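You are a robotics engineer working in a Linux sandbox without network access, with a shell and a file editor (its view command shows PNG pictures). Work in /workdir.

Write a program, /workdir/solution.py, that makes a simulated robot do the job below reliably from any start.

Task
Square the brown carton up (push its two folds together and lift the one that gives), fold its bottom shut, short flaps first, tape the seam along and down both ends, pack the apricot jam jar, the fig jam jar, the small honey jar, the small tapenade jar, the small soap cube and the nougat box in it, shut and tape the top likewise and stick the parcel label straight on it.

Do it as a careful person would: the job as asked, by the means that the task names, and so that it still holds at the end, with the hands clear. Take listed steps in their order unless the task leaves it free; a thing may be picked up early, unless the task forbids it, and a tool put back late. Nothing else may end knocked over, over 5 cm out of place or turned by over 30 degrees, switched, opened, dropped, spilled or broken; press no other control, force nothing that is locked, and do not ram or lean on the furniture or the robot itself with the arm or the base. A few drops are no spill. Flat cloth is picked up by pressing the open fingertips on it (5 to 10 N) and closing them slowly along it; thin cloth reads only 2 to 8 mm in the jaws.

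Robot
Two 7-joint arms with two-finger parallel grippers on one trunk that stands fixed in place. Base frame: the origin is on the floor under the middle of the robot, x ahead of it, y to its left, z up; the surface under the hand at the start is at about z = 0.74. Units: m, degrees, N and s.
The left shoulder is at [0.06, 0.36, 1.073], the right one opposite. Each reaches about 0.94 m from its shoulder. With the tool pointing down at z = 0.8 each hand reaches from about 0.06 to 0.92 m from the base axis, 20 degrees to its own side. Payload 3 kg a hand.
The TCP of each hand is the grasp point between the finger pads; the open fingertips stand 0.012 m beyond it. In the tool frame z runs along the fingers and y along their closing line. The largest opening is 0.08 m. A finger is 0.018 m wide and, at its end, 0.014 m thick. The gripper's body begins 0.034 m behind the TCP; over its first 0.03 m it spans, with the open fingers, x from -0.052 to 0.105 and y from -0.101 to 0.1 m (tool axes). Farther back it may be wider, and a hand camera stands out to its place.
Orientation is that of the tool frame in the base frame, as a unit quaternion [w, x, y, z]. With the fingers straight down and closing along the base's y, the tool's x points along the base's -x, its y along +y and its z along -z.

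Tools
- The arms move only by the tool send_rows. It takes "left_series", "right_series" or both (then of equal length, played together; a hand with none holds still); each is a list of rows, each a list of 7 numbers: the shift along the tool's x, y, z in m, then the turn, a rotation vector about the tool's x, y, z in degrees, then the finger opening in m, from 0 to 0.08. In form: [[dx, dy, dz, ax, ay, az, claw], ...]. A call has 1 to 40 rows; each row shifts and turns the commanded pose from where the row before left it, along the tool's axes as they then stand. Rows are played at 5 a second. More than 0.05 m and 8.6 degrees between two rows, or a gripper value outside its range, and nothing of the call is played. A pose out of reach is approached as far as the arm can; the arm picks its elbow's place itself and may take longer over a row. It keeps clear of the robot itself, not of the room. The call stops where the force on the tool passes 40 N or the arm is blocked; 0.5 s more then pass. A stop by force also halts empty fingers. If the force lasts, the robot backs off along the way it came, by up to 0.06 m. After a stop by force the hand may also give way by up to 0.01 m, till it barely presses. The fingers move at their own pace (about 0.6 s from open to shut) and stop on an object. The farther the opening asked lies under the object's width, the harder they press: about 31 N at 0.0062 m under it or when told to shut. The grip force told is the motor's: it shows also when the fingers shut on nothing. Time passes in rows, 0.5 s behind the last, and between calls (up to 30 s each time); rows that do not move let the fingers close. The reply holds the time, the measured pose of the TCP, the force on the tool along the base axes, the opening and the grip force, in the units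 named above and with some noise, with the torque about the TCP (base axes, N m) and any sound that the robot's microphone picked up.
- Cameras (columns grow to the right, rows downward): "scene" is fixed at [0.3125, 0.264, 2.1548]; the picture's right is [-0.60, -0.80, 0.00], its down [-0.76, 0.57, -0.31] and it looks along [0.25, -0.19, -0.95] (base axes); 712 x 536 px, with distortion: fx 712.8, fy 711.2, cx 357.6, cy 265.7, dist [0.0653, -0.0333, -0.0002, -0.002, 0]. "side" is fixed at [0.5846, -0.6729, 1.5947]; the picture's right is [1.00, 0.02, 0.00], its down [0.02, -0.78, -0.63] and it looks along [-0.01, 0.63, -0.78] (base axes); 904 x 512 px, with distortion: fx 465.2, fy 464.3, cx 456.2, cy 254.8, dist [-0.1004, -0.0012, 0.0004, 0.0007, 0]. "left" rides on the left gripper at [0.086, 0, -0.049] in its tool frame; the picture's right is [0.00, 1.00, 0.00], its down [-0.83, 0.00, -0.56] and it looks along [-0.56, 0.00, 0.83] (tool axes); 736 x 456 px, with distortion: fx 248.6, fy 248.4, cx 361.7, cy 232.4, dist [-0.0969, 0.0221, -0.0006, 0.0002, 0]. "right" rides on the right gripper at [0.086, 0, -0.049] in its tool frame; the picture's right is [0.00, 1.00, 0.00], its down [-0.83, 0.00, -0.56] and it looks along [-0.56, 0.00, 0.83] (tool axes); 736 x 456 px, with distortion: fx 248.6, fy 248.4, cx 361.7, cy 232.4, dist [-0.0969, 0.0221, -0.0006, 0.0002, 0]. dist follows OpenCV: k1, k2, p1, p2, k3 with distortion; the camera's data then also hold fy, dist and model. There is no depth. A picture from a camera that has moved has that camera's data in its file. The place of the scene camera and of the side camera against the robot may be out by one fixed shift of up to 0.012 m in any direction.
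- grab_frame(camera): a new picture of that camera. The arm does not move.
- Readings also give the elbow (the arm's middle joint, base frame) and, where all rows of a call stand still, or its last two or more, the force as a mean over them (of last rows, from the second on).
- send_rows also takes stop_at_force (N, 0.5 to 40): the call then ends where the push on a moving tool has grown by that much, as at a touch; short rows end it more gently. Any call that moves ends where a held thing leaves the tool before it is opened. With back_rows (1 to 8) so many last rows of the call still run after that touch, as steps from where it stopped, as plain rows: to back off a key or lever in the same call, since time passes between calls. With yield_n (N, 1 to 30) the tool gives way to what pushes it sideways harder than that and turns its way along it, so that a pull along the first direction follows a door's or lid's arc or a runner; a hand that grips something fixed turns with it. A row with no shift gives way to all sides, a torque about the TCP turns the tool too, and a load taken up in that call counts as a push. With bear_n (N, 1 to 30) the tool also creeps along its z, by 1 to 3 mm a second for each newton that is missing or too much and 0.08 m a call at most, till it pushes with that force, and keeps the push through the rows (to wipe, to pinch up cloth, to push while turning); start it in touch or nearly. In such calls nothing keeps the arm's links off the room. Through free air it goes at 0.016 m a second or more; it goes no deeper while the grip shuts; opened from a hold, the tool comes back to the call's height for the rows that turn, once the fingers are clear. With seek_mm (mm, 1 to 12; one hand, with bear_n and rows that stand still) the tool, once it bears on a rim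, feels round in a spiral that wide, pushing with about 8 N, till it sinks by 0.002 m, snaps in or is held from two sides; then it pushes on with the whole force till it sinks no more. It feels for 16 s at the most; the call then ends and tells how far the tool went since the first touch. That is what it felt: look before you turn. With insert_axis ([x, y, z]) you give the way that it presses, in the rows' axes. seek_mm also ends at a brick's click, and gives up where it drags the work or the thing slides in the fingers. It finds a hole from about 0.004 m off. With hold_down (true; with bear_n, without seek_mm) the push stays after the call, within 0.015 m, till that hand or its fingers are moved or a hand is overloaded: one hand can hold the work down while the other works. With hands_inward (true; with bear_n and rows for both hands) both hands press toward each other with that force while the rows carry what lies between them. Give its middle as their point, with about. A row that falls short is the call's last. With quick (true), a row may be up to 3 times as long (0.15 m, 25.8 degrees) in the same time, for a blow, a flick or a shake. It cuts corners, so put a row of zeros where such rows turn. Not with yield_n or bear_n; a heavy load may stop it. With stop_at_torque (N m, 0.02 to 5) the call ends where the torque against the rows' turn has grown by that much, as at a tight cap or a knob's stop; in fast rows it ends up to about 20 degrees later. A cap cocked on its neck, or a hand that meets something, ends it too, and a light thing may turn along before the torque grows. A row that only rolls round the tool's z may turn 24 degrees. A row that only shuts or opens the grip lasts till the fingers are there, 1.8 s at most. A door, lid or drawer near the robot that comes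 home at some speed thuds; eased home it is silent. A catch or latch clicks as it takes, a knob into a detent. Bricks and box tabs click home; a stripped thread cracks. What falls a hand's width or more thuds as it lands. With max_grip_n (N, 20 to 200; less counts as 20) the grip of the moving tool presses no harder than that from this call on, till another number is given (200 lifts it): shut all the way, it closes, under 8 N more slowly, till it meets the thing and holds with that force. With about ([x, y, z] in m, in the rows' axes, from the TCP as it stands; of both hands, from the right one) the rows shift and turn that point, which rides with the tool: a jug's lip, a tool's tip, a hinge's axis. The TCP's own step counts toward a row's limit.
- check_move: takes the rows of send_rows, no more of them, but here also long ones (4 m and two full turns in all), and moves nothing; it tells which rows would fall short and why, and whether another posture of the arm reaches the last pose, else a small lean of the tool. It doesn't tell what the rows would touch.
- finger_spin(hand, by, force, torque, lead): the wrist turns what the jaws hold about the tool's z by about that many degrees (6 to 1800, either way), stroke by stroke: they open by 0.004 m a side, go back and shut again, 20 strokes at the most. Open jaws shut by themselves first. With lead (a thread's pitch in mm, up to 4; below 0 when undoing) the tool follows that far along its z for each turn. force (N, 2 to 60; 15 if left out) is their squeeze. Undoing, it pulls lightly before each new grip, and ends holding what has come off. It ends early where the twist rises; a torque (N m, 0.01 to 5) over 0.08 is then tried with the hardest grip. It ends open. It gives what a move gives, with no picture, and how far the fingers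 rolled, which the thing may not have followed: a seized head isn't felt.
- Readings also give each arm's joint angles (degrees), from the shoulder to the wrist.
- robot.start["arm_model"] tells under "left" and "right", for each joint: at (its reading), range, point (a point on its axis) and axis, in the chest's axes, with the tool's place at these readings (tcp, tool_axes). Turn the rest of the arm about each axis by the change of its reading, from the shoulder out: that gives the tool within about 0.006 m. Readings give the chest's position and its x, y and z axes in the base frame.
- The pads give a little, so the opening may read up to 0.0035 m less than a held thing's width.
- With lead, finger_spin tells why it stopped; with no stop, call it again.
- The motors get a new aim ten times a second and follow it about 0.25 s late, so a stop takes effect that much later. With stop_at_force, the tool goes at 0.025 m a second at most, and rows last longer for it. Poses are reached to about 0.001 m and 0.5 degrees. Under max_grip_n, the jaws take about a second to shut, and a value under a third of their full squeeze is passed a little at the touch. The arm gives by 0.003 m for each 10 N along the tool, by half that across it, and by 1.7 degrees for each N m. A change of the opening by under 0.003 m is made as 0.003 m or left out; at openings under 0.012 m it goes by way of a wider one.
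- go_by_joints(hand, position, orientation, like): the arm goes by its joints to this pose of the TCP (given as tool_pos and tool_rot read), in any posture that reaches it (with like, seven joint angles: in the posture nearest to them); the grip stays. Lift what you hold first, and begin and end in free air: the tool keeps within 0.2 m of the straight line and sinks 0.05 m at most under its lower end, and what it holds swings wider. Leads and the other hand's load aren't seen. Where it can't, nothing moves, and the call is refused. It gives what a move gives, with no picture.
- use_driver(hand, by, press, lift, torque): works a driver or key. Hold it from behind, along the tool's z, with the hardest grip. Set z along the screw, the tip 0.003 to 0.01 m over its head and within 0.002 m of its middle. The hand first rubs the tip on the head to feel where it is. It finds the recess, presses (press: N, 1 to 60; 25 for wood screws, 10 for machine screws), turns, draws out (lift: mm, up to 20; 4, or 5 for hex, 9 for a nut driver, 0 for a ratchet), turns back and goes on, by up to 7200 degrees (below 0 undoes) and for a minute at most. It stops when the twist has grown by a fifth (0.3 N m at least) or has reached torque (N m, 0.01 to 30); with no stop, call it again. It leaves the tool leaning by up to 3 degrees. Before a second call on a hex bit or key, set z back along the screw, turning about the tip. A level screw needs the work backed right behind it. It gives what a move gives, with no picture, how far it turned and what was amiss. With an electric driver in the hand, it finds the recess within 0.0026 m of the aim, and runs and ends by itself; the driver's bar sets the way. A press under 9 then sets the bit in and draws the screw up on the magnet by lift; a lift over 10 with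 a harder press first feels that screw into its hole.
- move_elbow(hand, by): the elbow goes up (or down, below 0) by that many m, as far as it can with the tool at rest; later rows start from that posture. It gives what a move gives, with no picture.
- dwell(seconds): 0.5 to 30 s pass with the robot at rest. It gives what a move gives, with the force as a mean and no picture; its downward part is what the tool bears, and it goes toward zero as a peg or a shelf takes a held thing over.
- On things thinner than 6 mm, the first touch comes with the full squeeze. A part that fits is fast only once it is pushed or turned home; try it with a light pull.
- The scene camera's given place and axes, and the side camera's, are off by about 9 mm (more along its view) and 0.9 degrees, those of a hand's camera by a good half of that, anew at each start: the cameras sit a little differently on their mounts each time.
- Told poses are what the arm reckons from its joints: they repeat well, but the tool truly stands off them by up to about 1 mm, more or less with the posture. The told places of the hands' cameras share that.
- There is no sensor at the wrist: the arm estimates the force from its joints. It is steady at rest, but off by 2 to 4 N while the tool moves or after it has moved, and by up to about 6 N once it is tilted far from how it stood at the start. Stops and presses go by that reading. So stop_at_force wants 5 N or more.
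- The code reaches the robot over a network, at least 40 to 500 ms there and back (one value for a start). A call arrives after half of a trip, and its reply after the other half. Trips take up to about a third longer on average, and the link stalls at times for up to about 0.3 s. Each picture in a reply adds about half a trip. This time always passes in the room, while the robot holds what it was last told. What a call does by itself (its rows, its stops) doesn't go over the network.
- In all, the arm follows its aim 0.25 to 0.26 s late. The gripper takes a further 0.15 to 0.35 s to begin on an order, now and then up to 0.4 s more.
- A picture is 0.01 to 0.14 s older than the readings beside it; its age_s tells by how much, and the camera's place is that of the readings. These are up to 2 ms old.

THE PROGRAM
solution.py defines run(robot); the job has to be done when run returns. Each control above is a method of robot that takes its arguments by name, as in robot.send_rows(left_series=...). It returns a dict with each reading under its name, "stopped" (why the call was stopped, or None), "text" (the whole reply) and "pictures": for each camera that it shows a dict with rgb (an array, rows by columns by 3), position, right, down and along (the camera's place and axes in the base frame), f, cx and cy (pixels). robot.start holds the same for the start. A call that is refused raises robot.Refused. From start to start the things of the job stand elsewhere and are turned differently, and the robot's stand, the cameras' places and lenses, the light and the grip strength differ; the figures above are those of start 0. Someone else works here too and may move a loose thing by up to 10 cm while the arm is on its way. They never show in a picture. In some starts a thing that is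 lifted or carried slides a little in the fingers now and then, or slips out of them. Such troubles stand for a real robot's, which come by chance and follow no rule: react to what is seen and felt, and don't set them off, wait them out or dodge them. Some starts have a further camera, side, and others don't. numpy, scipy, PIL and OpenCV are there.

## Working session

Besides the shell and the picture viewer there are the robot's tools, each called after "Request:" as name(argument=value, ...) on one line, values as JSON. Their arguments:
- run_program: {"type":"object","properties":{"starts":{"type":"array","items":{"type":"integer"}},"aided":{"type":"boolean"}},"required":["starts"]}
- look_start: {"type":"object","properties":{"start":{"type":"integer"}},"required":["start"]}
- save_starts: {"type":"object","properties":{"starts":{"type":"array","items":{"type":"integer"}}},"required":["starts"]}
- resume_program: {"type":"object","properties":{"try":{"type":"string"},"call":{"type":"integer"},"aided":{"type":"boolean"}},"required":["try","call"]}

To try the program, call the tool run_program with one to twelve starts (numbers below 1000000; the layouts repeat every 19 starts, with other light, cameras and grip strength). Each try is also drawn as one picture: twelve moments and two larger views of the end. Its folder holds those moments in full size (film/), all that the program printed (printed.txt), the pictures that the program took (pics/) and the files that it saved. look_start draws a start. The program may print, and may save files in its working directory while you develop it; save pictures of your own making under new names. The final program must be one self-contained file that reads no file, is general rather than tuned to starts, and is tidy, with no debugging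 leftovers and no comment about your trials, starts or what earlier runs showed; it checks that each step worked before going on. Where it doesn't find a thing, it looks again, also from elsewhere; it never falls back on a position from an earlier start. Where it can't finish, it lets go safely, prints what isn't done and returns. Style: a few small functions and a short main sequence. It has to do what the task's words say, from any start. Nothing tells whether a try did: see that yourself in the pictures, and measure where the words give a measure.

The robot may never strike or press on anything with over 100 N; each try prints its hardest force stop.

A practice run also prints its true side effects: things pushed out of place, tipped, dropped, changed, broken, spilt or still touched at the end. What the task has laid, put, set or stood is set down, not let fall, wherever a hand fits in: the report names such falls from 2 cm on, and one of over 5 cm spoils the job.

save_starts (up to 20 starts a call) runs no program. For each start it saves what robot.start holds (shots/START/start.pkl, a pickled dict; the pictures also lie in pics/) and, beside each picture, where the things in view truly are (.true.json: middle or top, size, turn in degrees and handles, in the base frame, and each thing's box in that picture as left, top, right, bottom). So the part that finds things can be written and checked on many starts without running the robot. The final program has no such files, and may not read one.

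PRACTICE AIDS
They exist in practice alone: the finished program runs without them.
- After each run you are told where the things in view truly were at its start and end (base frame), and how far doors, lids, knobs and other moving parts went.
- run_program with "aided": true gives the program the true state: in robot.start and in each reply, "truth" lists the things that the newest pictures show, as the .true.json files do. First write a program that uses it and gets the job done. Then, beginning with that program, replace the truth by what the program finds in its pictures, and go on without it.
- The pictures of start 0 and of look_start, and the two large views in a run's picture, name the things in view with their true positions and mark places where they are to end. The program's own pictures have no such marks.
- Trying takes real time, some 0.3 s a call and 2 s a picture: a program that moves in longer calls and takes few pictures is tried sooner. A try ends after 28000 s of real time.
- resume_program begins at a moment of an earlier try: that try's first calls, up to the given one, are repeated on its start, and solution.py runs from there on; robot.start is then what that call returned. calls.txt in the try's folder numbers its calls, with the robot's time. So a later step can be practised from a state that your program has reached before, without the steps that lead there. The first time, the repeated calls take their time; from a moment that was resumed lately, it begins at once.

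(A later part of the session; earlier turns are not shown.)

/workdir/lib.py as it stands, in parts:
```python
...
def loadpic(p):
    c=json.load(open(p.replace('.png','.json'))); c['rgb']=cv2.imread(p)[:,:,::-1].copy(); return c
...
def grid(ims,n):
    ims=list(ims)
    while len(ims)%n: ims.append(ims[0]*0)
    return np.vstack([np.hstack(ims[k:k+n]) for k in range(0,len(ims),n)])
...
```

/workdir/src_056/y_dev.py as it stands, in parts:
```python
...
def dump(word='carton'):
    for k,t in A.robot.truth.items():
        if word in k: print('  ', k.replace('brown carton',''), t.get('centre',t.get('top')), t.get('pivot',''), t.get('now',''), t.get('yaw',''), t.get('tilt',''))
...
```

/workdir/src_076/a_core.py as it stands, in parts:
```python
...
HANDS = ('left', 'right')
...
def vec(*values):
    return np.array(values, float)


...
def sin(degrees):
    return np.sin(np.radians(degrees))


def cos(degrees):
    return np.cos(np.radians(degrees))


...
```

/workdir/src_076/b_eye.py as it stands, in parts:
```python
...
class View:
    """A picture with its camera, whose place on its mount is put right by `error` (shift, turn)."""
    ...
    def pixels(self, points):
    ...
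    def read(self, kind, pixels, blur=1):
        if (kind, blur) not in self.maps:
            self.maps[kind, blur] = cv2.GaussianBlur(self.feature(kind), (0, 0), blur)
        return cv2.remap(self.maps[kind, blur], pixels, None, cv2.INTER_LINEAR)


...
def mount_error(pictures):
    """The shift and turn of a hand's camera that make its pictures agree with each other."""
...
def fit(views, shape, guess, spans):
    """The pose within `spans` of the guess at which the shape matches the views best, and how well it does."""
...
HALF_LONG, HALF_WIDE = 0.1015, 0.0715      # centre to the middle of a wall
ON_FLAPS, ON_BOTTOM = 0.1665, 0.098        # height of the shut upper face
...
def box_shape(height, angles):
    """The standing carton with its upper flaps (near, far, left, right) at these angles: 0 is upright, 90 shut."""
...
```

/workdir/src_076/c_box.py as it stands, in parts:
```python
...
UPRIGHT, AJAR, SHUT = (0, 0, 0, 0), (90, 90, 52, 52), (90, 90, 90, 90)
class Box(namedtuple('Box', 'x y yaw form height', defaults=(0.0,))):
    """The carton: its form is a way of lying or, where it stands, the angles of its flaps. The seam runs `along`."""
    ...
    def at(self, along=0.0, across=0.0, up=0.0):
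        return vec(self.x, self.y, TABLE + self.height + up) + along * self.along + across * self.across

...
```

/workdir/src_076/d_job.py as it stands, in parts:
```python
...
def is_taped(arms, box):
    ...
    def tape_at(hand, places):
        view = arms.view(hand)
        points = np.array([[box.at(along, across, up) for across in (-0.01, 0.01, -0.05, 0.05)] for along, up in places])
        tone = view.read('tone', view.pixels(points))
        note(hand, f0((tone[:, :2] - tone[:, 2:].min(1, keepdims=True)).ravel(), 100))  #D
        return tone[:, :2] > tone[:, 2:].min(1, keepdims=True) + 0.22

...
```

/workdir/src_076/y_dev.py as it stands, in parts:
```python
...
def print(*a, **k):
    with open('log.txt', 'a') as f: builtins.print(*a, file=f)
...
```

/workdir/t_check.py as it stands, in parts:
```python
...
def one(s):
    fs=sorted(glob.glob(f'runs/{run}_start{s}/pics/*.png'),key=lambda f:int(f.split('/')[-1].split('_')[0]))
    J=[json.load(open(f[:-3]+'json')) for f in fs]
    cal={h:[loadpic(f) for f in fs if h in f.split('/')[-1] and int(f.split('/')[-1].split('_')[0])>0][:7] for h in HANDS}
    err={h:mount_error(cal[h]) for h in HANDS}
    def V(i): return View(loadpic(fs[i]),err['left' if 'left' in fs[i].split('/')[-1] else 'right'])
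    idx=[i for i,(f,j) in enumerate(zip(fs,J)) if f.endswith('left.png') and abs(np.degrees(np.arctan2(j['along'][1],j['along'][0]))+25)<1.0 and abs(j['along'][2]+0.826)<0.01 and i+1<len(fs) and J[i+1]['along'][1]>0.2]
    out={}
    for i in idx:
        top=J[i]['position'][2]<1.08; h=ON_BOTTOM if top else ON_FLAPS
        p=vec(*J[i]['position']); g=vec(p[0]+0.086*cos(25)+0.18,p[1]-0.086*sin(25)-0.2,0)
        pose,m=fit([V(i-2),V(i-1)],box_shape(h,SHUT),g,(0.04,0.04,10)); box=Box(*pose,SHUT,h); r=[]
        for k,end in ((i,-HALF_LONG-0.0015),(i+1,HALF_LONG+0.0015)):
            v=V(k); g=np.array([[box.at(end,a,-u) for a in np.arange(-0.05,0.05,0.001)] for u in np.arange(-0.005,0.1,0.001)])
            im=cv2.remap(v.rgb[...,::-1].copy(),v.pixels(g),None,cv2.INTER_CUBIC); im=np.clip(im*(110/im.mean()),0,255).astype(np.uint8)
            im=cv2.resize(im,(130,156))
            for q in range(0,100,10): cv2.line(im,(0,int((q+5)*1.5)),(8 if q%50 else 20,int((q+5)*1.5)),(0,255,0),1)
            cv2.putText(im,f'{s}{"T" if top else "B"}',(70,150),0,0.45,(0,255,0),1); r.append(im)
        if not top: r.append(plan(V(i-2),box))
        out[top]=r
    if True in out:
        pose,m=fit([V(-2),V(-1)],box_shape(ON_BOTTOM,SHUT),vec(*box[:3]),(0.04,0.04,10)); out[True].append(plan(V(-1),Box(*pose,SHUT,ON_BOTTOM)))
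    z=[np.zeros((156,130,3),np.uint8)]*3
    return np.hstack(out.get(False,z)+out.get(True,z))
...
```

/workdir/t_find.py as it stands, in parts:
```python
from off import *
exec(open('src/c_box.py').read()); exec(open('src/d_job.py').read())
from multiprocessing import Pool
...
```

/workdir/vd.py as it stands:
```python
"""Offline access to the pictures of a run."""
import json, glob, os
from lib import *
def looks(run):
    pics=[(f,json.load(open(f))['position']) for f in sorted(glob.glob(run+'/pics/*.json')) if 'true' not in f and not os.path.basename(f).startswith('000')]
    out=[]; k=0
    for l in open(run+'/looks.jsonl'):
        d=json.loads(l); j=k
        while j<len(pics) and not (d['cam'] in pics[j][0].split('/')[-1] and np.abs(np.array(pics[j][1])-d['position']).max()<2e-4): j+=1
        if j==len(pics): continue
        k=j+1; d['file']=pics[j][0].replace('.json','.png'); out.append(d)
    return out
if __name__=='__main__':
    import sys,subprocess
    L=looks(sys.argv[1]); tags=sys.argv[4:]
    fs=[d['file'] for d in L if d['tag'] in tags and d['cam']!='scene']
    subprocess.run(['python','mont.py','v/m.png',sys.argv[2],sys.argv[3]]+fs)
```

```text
truly, at the start (base frame, m): brown carton middle [0.608, 0.135, 0.741], turned -80.0 degrees; apricot jam jar middle [0.751, 0.424, 0.774], turned -166.0 degrees; brown carton inside top [0.567, 0.128, 0.813], turned -80.0 degrees; fig jam jar middle [0.671, 0.404, 0.774], turned -166.0 degrees; small honey jar middle [0.771, 0.342, 0.774], turned -166.0 degrees; small tapenade jar middle [0.692, 0.322, 0.774], turned -166.0 degrees; small soap cube middle [0.73, 0.507, 0.767], turned -166.0 degrees; nougat box middle [0.65, 0.487, 0.765], turned -166.0 degrees; parcel label middle [0.715, -0.356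, 0.815], turned -107.0 degrees; brown carton back bottom flap middle [0.55, -0.016, 0.75], turned to 0.0 degrees (shut 90.0, open 0.0); brown carton back wall middle [0.632, -0.003, 0.75], turned to 178.0 degrees (shut 90.0, open 0.0); brown carton front bottom flap middle [0.527, 0.121, 0.741], turned to 0.0 degrees (shut 90.0, open 0.0); green tape gun middle [0.648, -0.177, 0.769], turned -10.0 degrees; brown carton left bottom flap middle [0.525, 0.152, 0.747], turned to 0.0 degrees (shut 90.0, open 0.0); brown carton back top flap middle [0.714, 0.011, 0.75], turned to 0.0 degrees (shut 90.0, open 0.0); brown carton left wall middle [0.603, 0.165, 0.747], turned to 2.0 degrees (shut 90.0, open 0.0)
truly, at the end (base frame, m): brown carton middle [0.596, 0.108, 0.858], turned 179.0 degrees; apricot jam jar middle [0.751, 0.424, 0.774], turned -166.0 degrees; brown carton inside top [0.594, 0.036, 0.9], turned 179.0 degrees; fig jam jar middle [0.671, 0.404, 0.774], turned -166.0 degrees; small honey jar middle [0.771, 0.342, 0.774], turned -166.0 degrees; small tapenade jar middle [0.692, 0.322, 0.774], turned -166.0 degrees; small soap cube middle [0.73, 0.507, 0.767], turned -166.0 degrees; nougat box middle [0.65, 0.487, 0.765], turned -166.0 degrees; parcel label middle [0.715, -0.356, 0.815], turned -107.0 degrees; brown carton left bottom flap middle [0.66, 0.035, 0.902], turned to 89.7 degrees (shut 90.0, open 0.0); brown carton back bottom flap middle [0.593, 0.0, 0.905], turned to 89.9 degrees (shut 90.0, open 0.0); brown carton left wall middle [0.696, 0.034, 0.858], turned to 89.9 degrees (shut 90.0, open 0.0); brown carton front bottom flap middle [0.595, 0.072, 0.905], turned to 90.0 degrees (shut 90.0, open 0.0); brown carton back wall middle [0.593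, -0.035, 0.858], turned to 90.1 degrees (shut 90.0, open 0.0); brown carton right bottom flap middle [0.528, 0.038, 0.902], turned to 89.7 degrees (shut 90.0, open 0.0); carton leaflet middle [0.995, -0.063, 0.873], turned -81.0 degrees
truly, parts that move: brown carton back bottom flap turns from 90 (shut) to 0 (open) degrees: 0 at the start, -56.9 to 90.3 on the way, 89.9 at the end; brown carton back wall turns from 90 (shut) to 0 (open) degrees: 178 at the start, 45.2 to 178 on the way, 90.1 at the end; brown carton front bottom flap turns from 90 (shut) to 0 (open) degrees: 0 at the start, -56.9 to 90.3 on the way, 90 at the end; brown carton left bottom flap turns from 90 (shut) to 0 (open) degrees: 0 at the start, 0 to 102.8 on the way, 89.7 at the end; brown carton back top flap turns from 90 (shut) to 0 (open) degrees: 0 at the start, -0.3 to 0.9 on the way, 0.8 at the end; brown carton left wall turns from 90 (shut) to 0 (open) degrees: 2 at the start, 2 to 134.8 on the way, 89.9 at the end; brown carton left top flap turns from 90 (shut) to 0 (open) degrees: 0 at the start, 0 to 0 on the way, 0 at the end; brown carton right bottom flap turns from 90 (shut) to 0 (open) degrees: -0 at the start, -0 to 102.9 on the way, 89.7 at the end
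Stopped, as the tape does not lie as it should. Not done: shut and tape the bottom; turn the carton over; pack the goods; fold the top; shut and tape the top; stick the label on; take the hands clear

start 149: the program ran to its end; ended at 1096 s after 401 calls; force stops 0; side effects: none; picture: runs/076_start149/film.png
truly, at the start (base frame, m): brown carton middle [0.629, 0.031, 0.741], turned -82.0 degrees; apricot jam jar middle [0.649, 0.33, 0.774], turned 172.0 degrees; brown carton inside top [0.588, 0.025, 0.813], turned -82.0 degrees; fig jam jar middle [0.568, 0.341, 0.774], turned 172.0 degrees; small honey jar middle [0.636, 0.245, 0.774], turned 172.0 degrees; small tapenade jar middle [0.555, 0.257, 0.774], turned 172.0 degrees; small soap cube middle [0.661, 0.414, 0.767], turned 172.0 degrees; nougat box middle [0.58, 0.426, 0.765], turned 172.0 degrees; parcel label middle [0.598, -0.456, 0.815], turned -100.0 degrees; brown carton back wall middle [0.649, -0.107, 0.75], turned to 178.0 degrees (shut 90.0, open 0.0); brown carton back bottom flap middle [0.567, -0.119, 0.75], turned to 0.0 degrees (shut 90.0, open 0.0); goods tray middle [0.608, 0.336, 0.748], turned 172.0 degrees; brown carton right bottom flap middle [0.574, -0.148, 0.744], turned to -0.0 degrees (shut 90.0, open 0.0); brown carton back top flap middle [0.731, -0.096, 0.75], turned to 0.0 degrees (shut 90.0, open 0.0); green tape gun middle [0.622, -0.283, 0.769], turned -3.0 degrees; brown carton right top flap middle [0.732, -0.126, 0.744], turned to -0.0 degrees (shut 90.0, open 0.0)
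truly, at the end (base frame, m): brown carton middle [0.57, 0.051, 0.789], turned 0.0 degrees; apricot jam jar middle [0.639, -0.051, 0.775], turned 171.0 degrees; brown carton inside top [0.57, -0.02, 0.747], turned 0.0 degrees; fig jam jar middle [0.636, 0.017, 0.775], turned 171.0 degrees; small honey jar middle [0.503, -0.05, 0.775], turned 171.0 degrees; small tapenade jar middle [0.502, 0.015, 0.775], turned 171.0 degrees; small soap cube middle [0.571, -0.051, 0.765], turned 180.0 degrees; nougat box middle [0.572, 0.014, 0.763], turned 179.0 degrees; parcel label middle [0.564, 0.005, 0.838], turned -89.0 degrees; brown carton back top flap middle [0.571, -0.057, 0.836], turned to 90.1 degrees (shut 90.0, open 0.0); brown carton left top flap middle [0.504, -0.02, 0.833], turned to 89.9 degrees (shut 90.0, open 0.0); brown carton back wall middle [0.571, -0.092, 0.789], turned to 90.3 degrees (shut 90.0, open 0.0); green tape gun middle [0.624, -0.264, 0.769], turned -1.0 degrees; goods tray middle [0.608, 0.336, 0.748], turned 172.0 degrees; brown carton front top flap middle [0.57, 0.016, 0.836], turned to 90.2 degrees (shut 90.0, open 0.0); brown carton left wall middle [0.469, -0.02, 0.789], turned to 89.7 degrees (shut 90.0, open 0.0)
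truly, parts that move: brown carton back wall turns from 90 (shut) to 0 (open) degrees: 178 at the start, 46 to 178 on the way, 90.3 at the end; brown carton back bottom flap turns from 90 (shut) to 0 (open) degrees: 0 at the start, -57 to 90.3 on the way, 90 at the end; brown carton right bottom flap turns from 90 (shut) to 0 (open) degrees: -0 at the start, -0 to 103 on the way, 89.7 at the end; brown carton back top flap turns from 90 (shut) to 0 (open) degrees: 0 at the start, -123.7 to 90.3 on the way, 90.1 at the end; brown carton right top flap turns from 90 (shut) to 0 (open) degrees: -0 at the start, -98.7 to 113.5 on the way, 89.9 at the end; brown carton left bottom flap turns from 90 (shut) to 0 (open) degrees: 0 at the start, 0 to 102.7 on the way, 89.7 at the end; brown carton right wall turns from 90 (shut) to 0 (open) degrees: 2 at the start, 2 to 89.8 on the way, 89.7 at the end; brown carton left wall turns from 90 (shut) to 0 (open) degrees: 2 at the start, 2 to 105.8 on the way, 89.7 at the end

start 150: the program ran to its end; ended at 949 s after 394 calls; force stops 0; side effects: none; picture: runs/076_start150/film.png
truly, at the start (base frame, m): brown carton middle [0.633, 0.06, 0.741], turned -64.0 degrees; apricot jam jar middle [0.627, 0.278, 0.774], turned 71.0 degrees; brown carton inside top [0.595, 0.041, 0.813], turned -64.0 degrees; fig jam jar middle [0.654, 0.355, 0.774], turned 71.0 degrees; small honey jar middle [0.546, 0.306, 0.774], turned 71.0 degrees; small tapenade jar middle [0.573, 0.383, 0.774], turned 71.0 degrees; small soap cube middle [0.707, 0.25, 0.767], turned 71.0 degrees; nougat box middle [0.734, 0.327, 0.765], turned 71.0 degrees; parcel label middle [0.664, -0.419, 0.815], turned -75.0 degrees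; brown carton back bottom flap middle [0.62, -0.102, 0.75], turned to 0.0 degrees (shut 90.0, open 0.0); brown carton front bottom flap middle [0.559, 0.023, 0.741], turned to 0.0 degrees (shut 90.0, open 0.0); brown carton left bottom flap middle [0.548, 0.052, 0.747], turned to 0.0 degrees (shut 90.0, open 0.0); goods tray middle [0.64, 0.317, 0.748], turned 71.0 degrees; brown carton back wall middle [0.695, -0.066, 0.75], turned to 178.0 degrees (shut 90.0, open 0.0); brown carton left wall middle [0.62, 0.087, 0.747], turned to 2.0 degrees (shut 90.0, open 0.0); green tape gun middle [0.665, -0.246, 0.769], turned -4.0 degrees
truly, at the end (base frame, m): brown carton middle [0.57, 0.05, 0.789], turned 0.0 degrees; apricot jam jar middle [0.634, -0.051, 0.775], turned 63.0 degrees; brown carton inside top [0.57, -0.021, 0.747], turned 0.0 degrees; fig jam jar middle [0.64, 0.015, 0.775], turned 71.0 degrees; small honey jar middle [0.507, -0.051, 0.775], turned 71.0 degrees; small tapenade jar middle [0.501, 0.014, 0.775], turned 69.0 degrees; small soap cube middle [0.574, -0.053, 0.765], turned 90.0 degrees; nougat box middle [0.571, 0.017, 0.763], turned 90.0 degrees; parcel label middle [0.566, 0.005, 0.838], turned -90.0 degrees; brown carton back top flap middle [0.572, -0.057, 0.836], turned to 90.1 degrees (shut 90.0, open 0.0); brown carton left top flap middle [0.505, -0.021, 0.833], turned to 89.9 degrees (shut 90.0, open 0.0); brown carton back wall middle [0.572, -0.093, 0.789], turned to 90.5 degrees (shut 90.0, open 0.0); brown carton front top flap middle [0.57, 0.015, 0.836], turned to 90.2 degrees (shut 90.0, open 0.0); goods tray middle [0.64, 0.317, 0.748], turned 71.0 degrees; brown carton left wall middle [0.469, -0.021, 0.789], turned to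 89.5 degrees (shut 90.0, open 0.0); green tape gun middle [0.666, -0.243, 0.769], turned -2.0 degrees
truly, parts that move: brown carton back bottom flap turns from 90 (shut) to 0 (open) degrees: 0 at the start, -56.4 to 90.3 on the way, 90 at the end; brown carton front bottom flap turns from 90 (shut) to 0 (open) degrees: 0 at the start, -56.4 to 90.3 on the way, 90 at the end; brown carton left bottom flap turns from 90 (shut) to 0 (open) degrees: 0 at the start, 0 to 102.5 on the way, 89.7 at the end; brown carton back wall turns from 90 (shut) to 0 (open) degrees: 178 at the start, 45.9 to 178 on the way, 90.5 at the end; brown carton left wall turns from 90 (shut) to 0 (open) degrees: 2 at the start, 2 to 134.1 on the way, 89.5 at the end; brown carton right bottom flap turns from 90 (shut) to 0 (open) degrees: -0 at the start, -0 to 102.8 on the way, 89.7 at the end; brown carton left top flap turns from 90 (shut) to 0 (open) degrees: 0 at the start, -98.9 to 113.5 on the way, 89.9 at the end; brown carton front top flap turns from 90 (shut) to 0 (open) degrees: 0 at the start, -146.3 to 90.3 on the way, 90.2 at the end
```

```bash
cd /workdir; cmp solution.py solution_076.py && echo same; ls runs/076_start147 runs/076_start147/pics | head -150 | tr '\n' ' '; echo; cat runs/076_start147/printed.txt; wc -l runs/076_start147/calls.txt; sed -n 100,200p runs/076_start147/calls.txt | cut -c1-150
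```

```text
same
runs/076_start147: calls.txt film film.png pics printed.txt solution.py  runs/076_start147/pics: 000_left.json 000_left.png 000_right.json 000_right.png 000_scene.json 000_scene.png 000_side.json 000_side.png 003_left.json 003_left.png 005_right.json 005_right.png 007_left.json 007_left.png 008_right.json 008_right.png 011_left.json 011_left.png 012_right.json 012_right.png 014_left.json 014_left.png 015_right.json 015_right.png 018_left.json 018_left.png 019_right.json 019_right.png 021_left.json 021_left.png 022_right.json 022_right.png 025_left.json 025_left.png 026_right.json 026_right.png 029_left.json 029_left.png 031_left.json 031_left.png 034_left.json 034_left.png 036_left.json 036_left.png 039_left.json 039_left.png 041_right.json 041_right.png 044_left.json 044_left.png 045_right.json 045_right.png 053_left.json 053_left.png 055_right.json 055_right.png 078_left.json 078_left.png 079_right.json 079_right.png 093_left.json 093_left.png 094_right.json 094_right.png 101_left.json 101_left.png 102_right.json 102_right.png 111_left.json 111_left.png 112_right.json 112_right.png 120_left.json 120_left.png 121_right.json 121_right.png 134_right.json 134_right.png 136_right.json 136_right.png 142_right.json 142_right.png 147_right.json 147_right.png 192_right.json 192_right.png 194_left.json 194_left.png 195_right.json 195_right.png 197_left.json 197_left.png 199_right.json 199_right.png 210_right.json 210_right.png 212_right.json 212_right.png 218_right.json 218_right.png 222_right.json 222_right.png 268_right.json 268_right.png 270_left.json 270_left.png 271_right.json 271_right.png 273_left.json 273_left.png 274_right.json 274_right.png 286_right.json 286_right.png 288_right.json 288_right.png 294_right.json 294_right.png 298_right.json 298_right.png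 344_right.json 344_right.png 346_left.json 346_left.png 347_right.json 347_right.png 349_left.json 349_left.png 350_right.json 350_right.png 361_right.json 361_right.png 363_right.json 363_right.png 368_right.json 368_right.png 372_right.json 372_right.png 418_right.json 418_right.png 420_left.json 
Stopped, as the tape does not lie as it should. Not done: shut and tape the bottom; turn the carton over; pack the goods; fold the top; shut and tape the top; stick the label on; take the hands clear
520 runs/076_start147/calls.txt
100 266.6 s send_rows
101 271.0 s send_rows
102 272.6 s send_rows
103 275.6 s send_rows
104 278.0 s send_rows
105 282.2 s send_rows
106 282.5 s grab_frame
107 284.6 s send_rows
108 284.9 s grab_frame
109 289.1 s send_rows
110 297.1 s send_rows
111 300.7 s send_rows
112 302.8 s send_rows
113 303.1 s grab_frame
114 304.6 s send_rows
115 312.8 s send_rows
116 316.3 s send_rows
117 316.6 s grab_frame
118 318.1 s send_rows
119 319.6 s send_rows
120 320.8 s send_rows
121 321.8 s send_rows
122 322.9 s send_rows
123 323.9 s send_rows
124 325.0 s send_rows
125 327.1 s send_rows
126 328.1 s send_rows
127 330.9 s send_rows
128 332.4 s send_rows
129 333.5 s send_rows
130 334.5 s send_rows
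131 335.6 s send_rows
132 338.4 s send_rows
133 341.2 s send_rows
134 350.0 s send_rows
135 351.5 s send_rows
136 358.2 s send_rows
137 359.4 s send_rows
138 362.9 s send_rows
139 364.3 s send_rows
140 365.5 s send_rows
141 366.6 s send_rows
142 367.6 s send_rows
143 368.6 s send_rows
144 371.5 s send_rows
145 376.1 s send_rows
146 378.8 s send_rows
147 381.9 s send_rows
148 387.9 s send_rows
149 392.5 s send_rows
150 395.4 s send_rows
151 398.2 s send_rows
152 400.8 s send_rows
153 402.9 s send_rows
154 404.5 s send_rows
155 407.9 s send_rows
156 409.7 s send_rows
157 410.1 s grab_frame
158 415.3 s send_rows
159 415.6 s grab_frame
160 416.1 s grab_frame
161 421.7 s send_rows
162 422.0 s grab_frame
163 422.6 s grab_frame
164 429.8 s send_rows
165 434.4 s send_rows
166 436.5 s send_rows
167 442.9 s send_rows
168 447.4 s send_rows
169 449.1 s send_rows
170 452.1 s send_rows
171 454.4 s send_rows
172 458.4 s send_rows
173 458.7 s grab_frame
174 460.9 s send_rows
175 461.3 s grab_frame
176 465.6 s send_rows
177 473.6 s send_rows
178 477.3 s send_rows
179 479.4 s send_rows
180 479.7 s grab_frame
181 481.2 s send_rows
182 489.5 s send_rows
183 493.1 s send_rows
184 493.4 s grab_frame
185 495.0 s send_rows
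186 496.4 s send_rows
187 497.7 s send_rows
188 498.7 s send_rows
189 499.8 s send_rows
190 500.9 s send_rows
191 502.9 s send_rows
192 503.9 s send_rows
193 506.7 s send_rows
194 508.2 s send_rows
195 509.2 s send_rows
196 510.2 s send_rows
197 511.3 s send_rows
198 512.3 s send_rows
199 515.1 s send_rows
200 518.0 s send_rows
```

View /workdir/runs/076_start147/film.png

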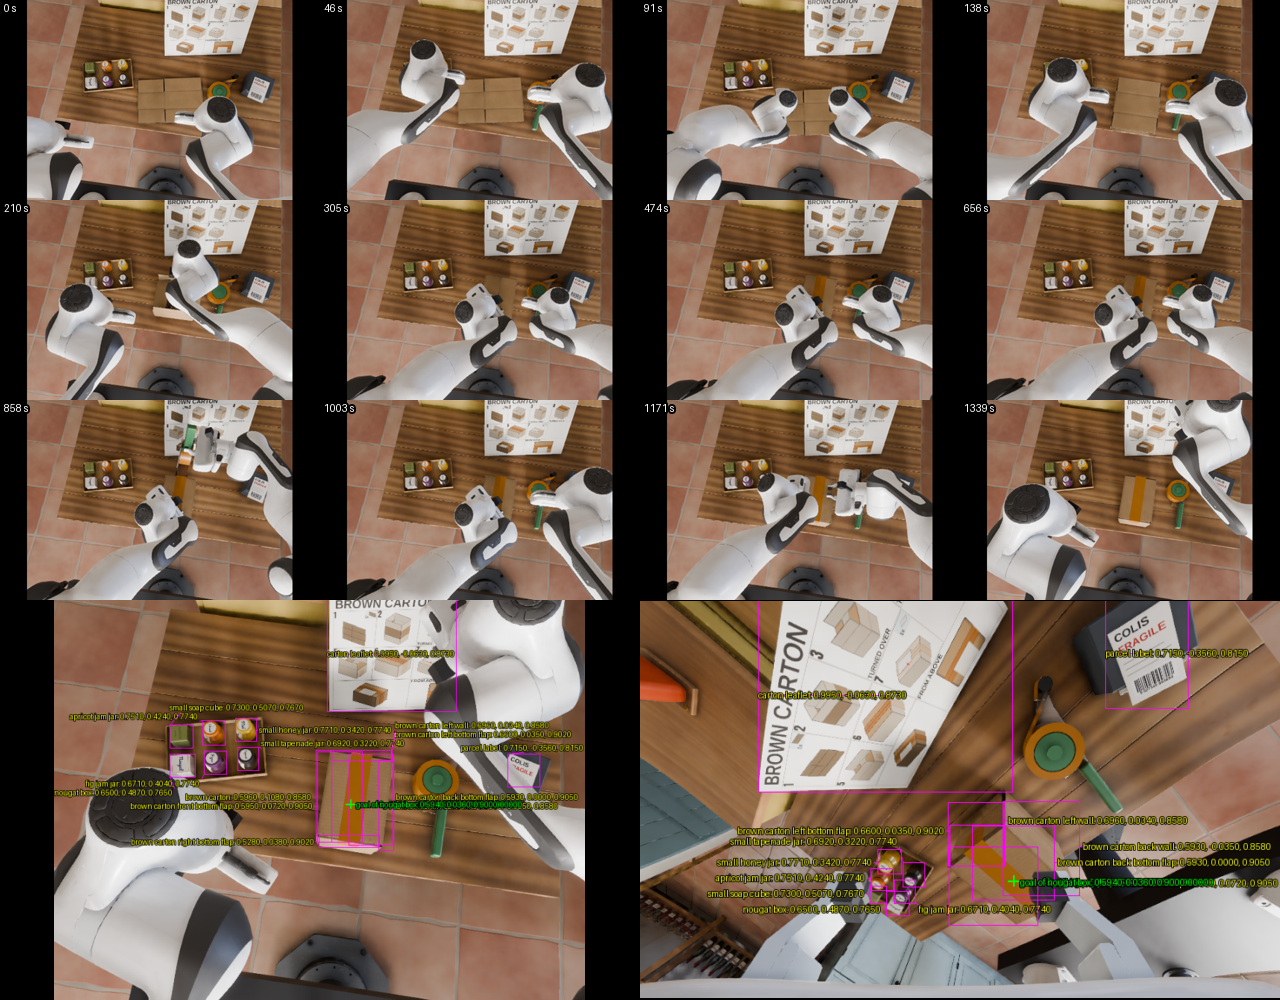

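```bash
cd /workdir; cat off.py; grep -n "tone" -B3 -A3 src/b_eye.py | sed -n 1,70p; R=runs/076_start147/pics; python mont.py m.png 2 1.0 $R/194_left.png $R/195_right.png $R/197_left.png $R/199_right.png
```

```text
import glob,json,time,pickle,os,sys
from lib import loadpic, grid
from vd import looks
def dbg(*a,**k): pass
exec(''.join(open(f).read() for f in sorted(glob.glob('src/[abc]*.py'))))
RUNS=[f'runs/058_start{s}' for s in (38,39,41,46,50,52,54,56)]+['runs/056_start6','runs/056_start15']
ERR=pickle.load(open('err.pkl','rb')) if os.path.exists('err.pkl') else {}
def view(run,d): return View(loadpic(d['file']),ERR.get((run,d['cam']),np.zeros(6)))
def tflat(L,i):
    for e in [L[i]]+L[i-1:i]+L[i+1:i+2]+L[i::-1]+L[i:]:
        t=e['truth'].get('brown carton inside')
        if t and e['tag'] in ('cal','flat'): y=t['yaw']; return vec(*(vec(*t['top']) + turn(Z, y) @ vec(0.07, 0.042, 0))[:2], y)
def draw(v,lines,pose,sc=1):
    im=cv2.resize(v.rgb[:,:,::-1],None,fx=sc,fy=sc,interpolation=cv2.INTER_CUBIC)
    for p in v.pixels(placed(lines.mean(1),pose)[0]): cv2.circle(im,tuple(int(x) for x in (p+0.5)*sc),1,(0,255,0),-1)
    return im
def f1(v,k=1): return ' '.join('%5.1f'%x for x in np.asarray(v)*k)
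K=vec(1e3,1e3,1)
def ttruth(L,i):
    T={}
    for e in L[max(0,i-1):i+2]:
        if e['tag']==L[i]['tag']: T.update(e['truth'])
    return T
def tbox(L,i,base):
    T=ttruth(L,i); t=T.get('brown carton inside')
    if not t: return None,None
    b=vec(*t['top'][:2],(t['yaw']-base+90)%180-90+base); R=turn(Z,b[2]); an=[np.nan]*4
    for k,f in T.items():
        if 'flap' in k and 'pivot' in f and f['pivot'][2]>0.83 and ('bottom' in k)==(L[i]['tag'][0]=='b' or t['top'][2]>0.85):
            u=R.T@(vec(*f['pivot'])-vec(*b[:2],0)); an[int(u[0]>0) if abs(u[0])>0.09 else 2+int(u[1]<0)]=f['now']
    return b,vec(*an)
STATES={'b_open':(ON_FLAPS,90,(0,0,0,0)),'b_short':(ON_FLAPS,90,(53,53,0,0)),'b_swung':(ON_FLAPS,0,(53,53,0,0)),'b_spread':(ON_FLAPS,0,(53,53,-27,-27)),
 'held':(None,0,(90,)*4),'b_taped':(ON_FLAPS,0,(90,)*4),'t_open':(ON_BOTTOM,0,(0,)*4),'t_long':(ON_BOTTOM,0,(0,0,-76,-70)),'t_spread':(ON_BOTTOM,0,(-50,-50,-76,-70)),'t_packed':(ON_BOTTOM,0,(-50,-50,-76,-70)),
 't_short':(ON_BOTTOM,0,(57,57,-76,-70)),'t_raised':(ON_BOTTOM,0,(57,57,-27,-27)),'t_taped':(ON_BOTTOM,0,(90,)*4)}
def boxcases(runs=None):
  for run in runs or RUNS:
    L=looks(run); top=False
    for i,d in enumerate(L):
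        top|=d['tag']=='t_open'
        if d['tag'] in STATES and L[i-1]['tag']!=d['tag']:
            H,base,an=STATES[d['tag']]; H=H or (ON_BOTTOM if top else ON_FLAPS)
            b,ta=tbox(L,i,base)
            if b is None: continue
            yield run,d['tag'],[view(run,e) for e in L[i:i+2] if e['tag']==d['tag'] and e['cam']!='scene'],H,an,b,ta
35-        return self.place + rays * (TABLE - self.place[2]) / rays[:, 2:]
36-
37-    def feature(self, kind):
38:        """Per pixel: its likeness to a colour, its 'tone' toward yellow, or an 'edge' as a vector at twice its angle."""
39-        red, green, blue = cv2.split(np.log(cv2.GaussianBlur(self.rgb.astype(np.float32), (0, 0), 0.7) + 12))
40:        if kind == 'tone':
41-            return green - blue
42-        if kind in COLOURS:
43:            tones = np.dstack([red - green, np.minimum(green - blue, 1), green])
44:            return np.exp(-(((tones - COLOURS[kind]) / (0.2, 0.3, 0.9)) ** 2).sum(2)).astype(np.float32)
45-        gy, gx = np.gradient(np.dstack([0.3 * red + 0.5 * green + 0.2 * blue, 2 * (red - green), green - blue]), axis=(0, 1))
46-        strength = (gx * gx + gy * gy).sum(2, keepdims=True)
47-        return np.dstack([(gx * gx - gy * gy).sum(2), (2 * gx * gy).sum(2)]) / (strength + 0.001)
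```

View /workdir/m.png

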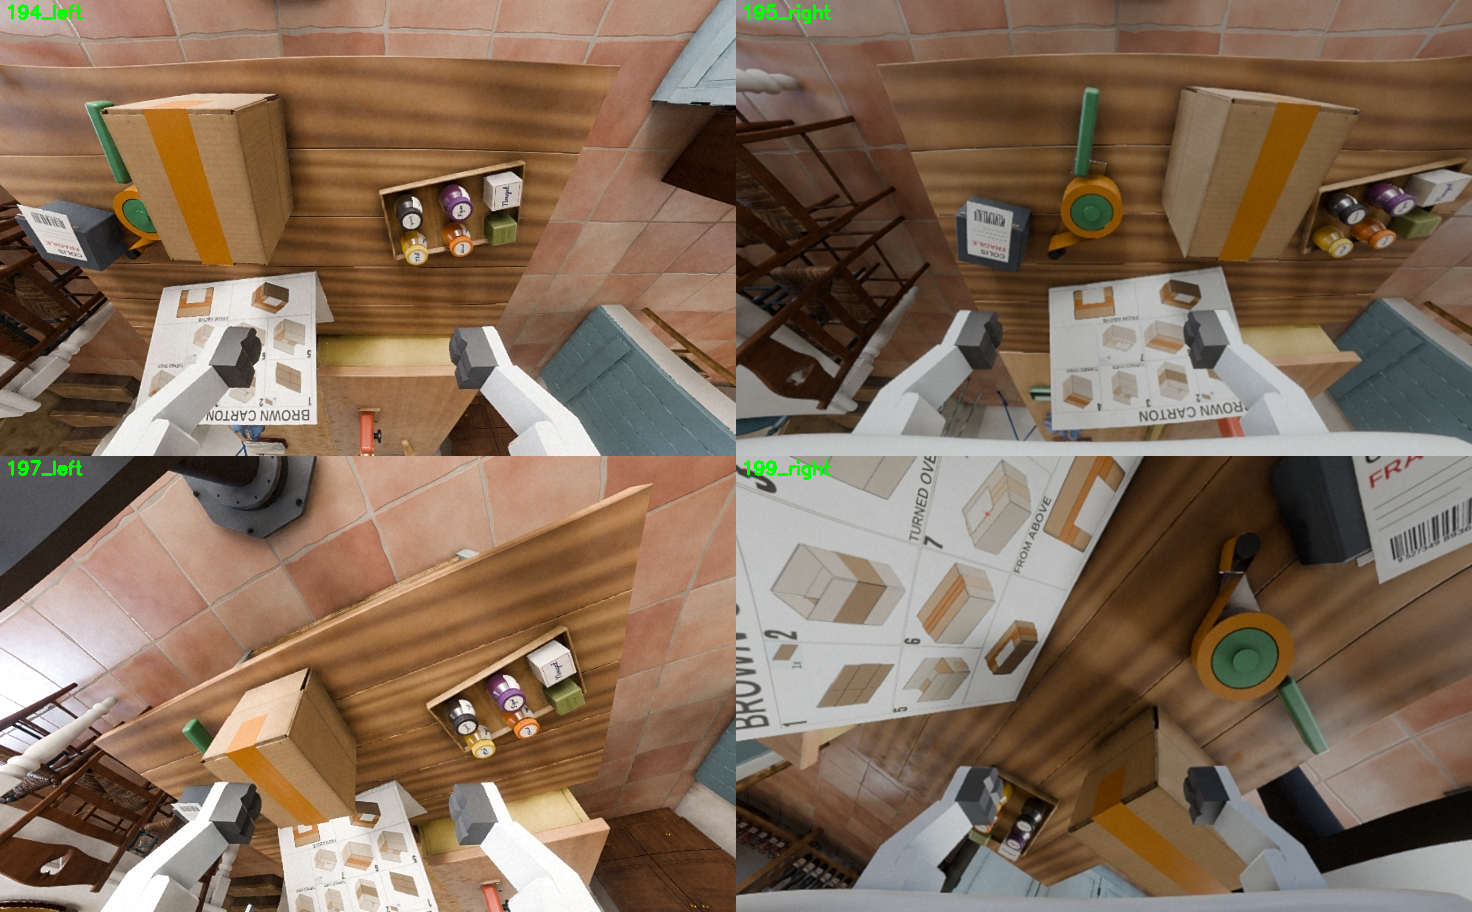

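```bash
cd /workdir; nproc; cat > t_tone.py <<'E'
import sys,cv2,numpy as np,json,glob,pickle
from off import *
from multiprocessing import Pool
cv2.setNumThreads(1)
def one(run):
    fs=sorted(glob.glob(f'{run}/pics/*.png'),key=lambda f:int(f.split('/')[-1].split('_')[0]))
    J=[json.load(open(f[:-3]+'json')) for f in fs]
    cal={h:[loadpic(f) for f in [f for f in fs if h in f.split('/')[-1] and int(f.split('/')[-1].split('_')[0])>0][:7]] for h in HANDS}
    err={h:mount_error(cal[h]) for h in HANDS}
    def V(i): return View(loadpic(fs[i]),err['left' if 'left' in fs[i].split('/')[-1] else 'right'])
    idx=[i for i,(f,j) in enumerate(zip(fs,J)) if f.endswith('left.png') and abs(np.degrees(np.arctan2(j['along'][1],j['along'][0]))+25)<1.0 and abs(j['along'][2]+0.826)<0.01 and i+1<len(fs) and J[i+1]['along'][1]>0.2]
    out=[]
    for i in idx:
        top=J[i]['position'][2]<1.08; h=ON_BOTTOM if top else ON_FLAPS
        p=vec(*J[i]['position']); g=vec(p[0]+0.086*cos(25)+0.18,p[1]-0.086*sin(25)-0.2,0)
        pose,m=fit([V(i-2),V(i-1)],box_shape(h,SHUT),g,(0.04,0.04,10))
        out.append(dict(run=run,files=fs[i-2:i+2],err=err,box=(*pose,SHUT,h),top=top))
    return out
runs=sorted(sum([glob.glob(f'runs/{r}_start*') for r in sys.argv[1:]],[]))
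with Pool(4) as P: rows=sum(P.map(one,runs,1),[])
pickle.dump(rows,open(f'tone_{sys.argv[1]}.pkl','wb')); print(len(rows))
E
time python t_tone.py 076 073 071
```

```text
2
79
real	3m53.367s
user	7m19.380s
sys	0m15.454s
```

```bash
cd /workdir; cat > t_tone2.py <<'E'
import sys,cv2,numpy as np,pickle
from off import *
rows=pickle.load(open('tone_076.pkl','rb'))
def logs(v): return cv2.split(np.log(cv2.GaussianBlur(v.rgb.astype(np.float32),(0,0),0.7)+12))
def samp(v,box,places,acr=(-0.01,0.01,-0.05,0.05)):
    pts=np.array([[box.at(a,c,u) for c in acr] for a,u in places]); px=v.pixels(pts)
    return np.dstack([cv2.remap(ch,px,None,cv2.INTER_LINEAR) for ch in logs(v)])
D=[]
for r in rows:
    box=Box(*r['box']); V=[View(loadpic(f),r['err']['left' if 'left' in f.split('/')[-1] else 'right']) for f in r['files']]
    seam=[(a,0) for a in np.linspace(-0.09,0.09,7)]
    S=[samp(V[0],box,seam),samp(V[1],box,seam)]+[samp(v,box,[(e,-d) for d in (0.015,0.022,0.03)]) for v,e in zip(V[2:],(-HALF_LONG,HALF_LONG))]
    # blank card: same pattern shifted off the tape
    N=[samp(V[0],box,seam,(-0.036,0.036,-0.055,0.055)),samp(V[1],box,seam,(-0.036,0.036,-0.055,0.055))]+[samp(v,box,[(e,-d) for d in (0.072,0.078,0.084)]) for v,e in zip(V[2:],(-HALF_LONG,HALF_LONG))]
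    D.append((r['run'][5:],r['top'],S,N))
pickle.dump(D,open('tone2.pkl','wb'))
def diff(s,w):
    t=s@vec(*w); return t[:,:2]-t[:,2:].min(1,keepdims=True)
for n,top,S,N in D:
    a=[diff(s,(0,1,-1)) for s in S]; b=[diff(s,(1,0,-1)) for s in S]; c=[diff(s,(1,0,-1)) for s in N]
    q=lambda x:np.sort(x.ravel())[int(0.19*x.size)]
    lo=min(q(np.maximum(a[0],a[1])),q(a[2]),q(a[3]))
    if lo<0.36: print(n,'T' if top else 'B','GB',f0 if 0 else ['%.2f'%v for v in (q(np.maximum(a[0],a[1])),q(a[2]),q(a[3]))],'RB',['%.2f'%v for v in (q(np.maximum(b[0],b[1])),q(b[2]),q(b[3]))])
for w in ((0,1,-1),(1,0,-1),(1,-1,0)):
    P=np.array([[q(np.maximum(diff(S[0],w),diff(S[1],w))),q(diff(S[2],w)),q(diff(S[3],w))] for *_,S,N in D])
    Q=np.array([[q(np.maximum(diff(N[0],w),diff(N[1],w))),q(diff(N[2],w)),q(diff(N[3],w))] for *_,S,N in D])
    M=np.array([[np.median(np.maximum(diff(N[0],w),diff(N[1],w))),np.median(diff(N[2],w)),np.median(diff(N[3],w))] for *_,S,N in D])
    print(w,'tape min',np.sort(P,0)[:8].T.round(2),'blank max',np.sort(Q,0)[-4:].T.round(2),'blank med',np.sort(M,0)[-4:].T.round(2),sep='\n')
E
python t_tone2.py
```

```text
071_start119 B GB ['1.56', '0.26', '1.03'] RB ['1.81', '0.44', '1.25']
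071_start119 T GB ['1.49', '0.25', '1.24'] RB ['1.74', '0.43', '1.47']
071_start128 T GB ['-0.01', '-0.01', '-0.01'] RB ['-0.02', '-0.02', '-0.02']
073_start134 B GB ['0.01', '0.00', '-0.01'] RB ['0.02', '0.00', '-0.01']
073_start136 T GB ['-0.01', '0.01', '0.02'] RB ['-0.02', '0.01', '0.02']
073_start148 B GB ['-0.00', '-0.00', '0.02'] RB ['0.01', '-0.01', '0.03']
076_start142 T GB ['-0.00', '0.40', '0.02'] RB ['-0.00', '0.60', '0.03']
076_start147 B GB ['1.51', '0.19', '0.98'] RB ['1.74', '0.34', '1.20']
076_start147 B GB ['1.45', '0.18', '0.97'] RB ['1.69', '0.32', '1.18']
076_start147 B GB ['1.53', '0.19', '0.94'] RB ['1.76', '0.34', '1.16']
076_start147 B GB ['1.53', '0.19', '1.04'] RB ['1.76', '0.35', '1.25']
076_start147 B GB ['1.54', '0.18', '0.97'] RB ['1.78', '0.33', '1.19']
076_start147 B GB ['1.56', '0.19', '1.08'] RB ['1.80', '0.36', '1.30']
(0, 1, -1)
tape min
[[-0.01 -0.01 -0.   -0.    0.01  1.28  1.32  1.32]
 [-0.01 -0.    0.    0.01  0.18  0.18  0.19  0.19]
 [-0.01 -0.01  0.02  0.02  0.02  0.62  0.63  0.65]]
blank max
[[0.01 0.01 0.01 0.03]
 [1.65 1.72 1.77 1.8 ]
 [0.96 0.98 1.19 1.2 ]]
blank med
[[0.04 0.09 0.11 0.11]
 [1.73 1.76 1.81 1.81]
 [1.05 1.05 1.21 1.29]]
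(1, 0, -1)
tape min
[[-0.02 -0.02 -0.    0.01  0.02  1.51  1.54  1.56]
 [-0.02 -0.01  0.    0.01  0.32  0.33  0.34  0.34]
 [-0.02 -0.01  0.02  0.03  0.03  0.85  0.85  0.88]]
blank max
[[0.01 0.01 0.01 0.02]
 [1.92 1.98 2.02 2.06]
 [1.18 1.19 1.41 1.43]]
blank med
[[0.12 0.14 0.15 0.17]
 [1.99 2.02 2.06 2.08]
 [1.26 1.27 1.42 1.52]]
(1, -1, 0)
tape min
[[-0.01 -0.01 -0.    0.    0.    0.22  0.22  0.22]
 [-0.   -0.    0.    0.    0.14  0.15  0.15  0.15]
 [-0.02 -0.    0.    0.01  0.01  0.19  0.2   0.2 ]]
blank max
[[0.01 0.01 0.01 0.02]
 [0.26 0.26 0.26 0.27]
 [0.23 0.23 0.23 0.23]]
blank med
[[0.04 0.05 0.05 0.07]
 [0.27 0.27 0.27 0.27]
 [0.25 0.25 0.25 0.25]]
```

```bash
cd /workdir; grep -n "'tone'" src/*.py; python - <<'E'
p='src/b_eye.py'; s=open(p).read()
s=s.replace("its 'tone' toward yellow","its 'tone' toward orange").replace("""        if kind == 'tone':
            return green - blue""","""        if kind == 'tone':
            return red - blue"""); open(p,'w').write(s)
p='src/d_job.py'; s=open(p).read()
assert 'keepdims=True) + 0.22' in s
s=s.replace("keepdims=True) + 0.22","keepdims=True) + 0.12"); open(p,'w').write(s)
E
cat > t_check2.py <<'E'
import sys,cv2,numpy as np,pickle,glob
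from off import *
rows=[r for r in pickle.load(open(sys.argv[1],'rb')) if r['run'][5:8]==sys.argv[2]]
def plan(v,box):
    g=np.array([[box.at(-u,-a) for a in np.arange(-0.09,0.09,0.001)] for u in np.arange(-0.108,0.108,0.001)])
    im=cv2.remap(v.rgb[...,::-1].copy(),v.pixels(g),None,cv2.INTER_CUBIC); return cv2.resize(np.clip(im*(110/im.mean()),0,255).astype(np.uint8),(130,156),interpolation=cv2.INTER_AREA)
res={}
for r in rows: res.setdefault(r['run'],{})[r['top']]=r
out=[]
for run,d in res.items():
    o=[]; s=run.split('start')[1]
    for top in (False,True):
        if top not in d: o+=[np.zeros((156,130,3),np.uint8)]*3; continue
        r=d[top]; box=Box(*r['box']); W=lambda f:View(loadpic(f),r['err']['left' if 'left' in f.split('/')[-1] else 'right']); V=[W(f) for f in r['files']]
        for v,end in ((V[2],-HALF_LONG-0.0015),(V[3],HALF_LONG+0.0015)):
            g=np.array([[box.at(end,a,-u) for a in np.arange(-0.05,0.05,0.001)] for u in np.arange(-0.005,0.1,0.001)])
            im=cv2.remap(v.rgb[...,::-1].copy(),v.pixels(g),None,cv2.INTER_CUBIC); im=cv2.resize(np.clip(im*(110/im.mean()),0,255).astype(np.uint8),(130,156))
            for q in range(0,100,10): cv2.line(im,(0,int((q+5)*1.5)),(8 if q%50 else 20,int((q+5)*1.5)),(0,255,0),1)
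            cv2.putText(im,f'{s}{"T" if top else "B"}',(70,150),0,0.45,(0,255,0),1); o.append(im)
        if not top: o.append(plan(V[0],box))
        else:
            fs=sorted(glob.glob(f'{run}/pics/*.png'),key=lambda f:int(f.split('/')[-1].split('_')[0])); L=[W(f) for f in fs[-2:]]
            pose,m=fit(L,box_shape(ON_BOTTOM,SHUT),vec(*box[:3]),(0.04,0.04,10)); o.append(plan(L[1],Box(*pose,SHUT,ON_BOTTOM)))
    out.append(np.hstack(o))
cv2.imwrite('m.png',grid(out,2))
E
time python t_check2.py tone_076.pkl 076
```

```text
src/b_eye.py:38:        """Per pixel: its likeness to a colour, its 'tone' toward yellow, or an 'edge' as a vector at twice its angle."""
src/b_eye.py:40:        if kind == 'tone':
src/d_job.py:89:        tone = view.read('tone', view.pixels(points))
real	0m40.307s
user	0m37.444s
sys	0m1.195s
```

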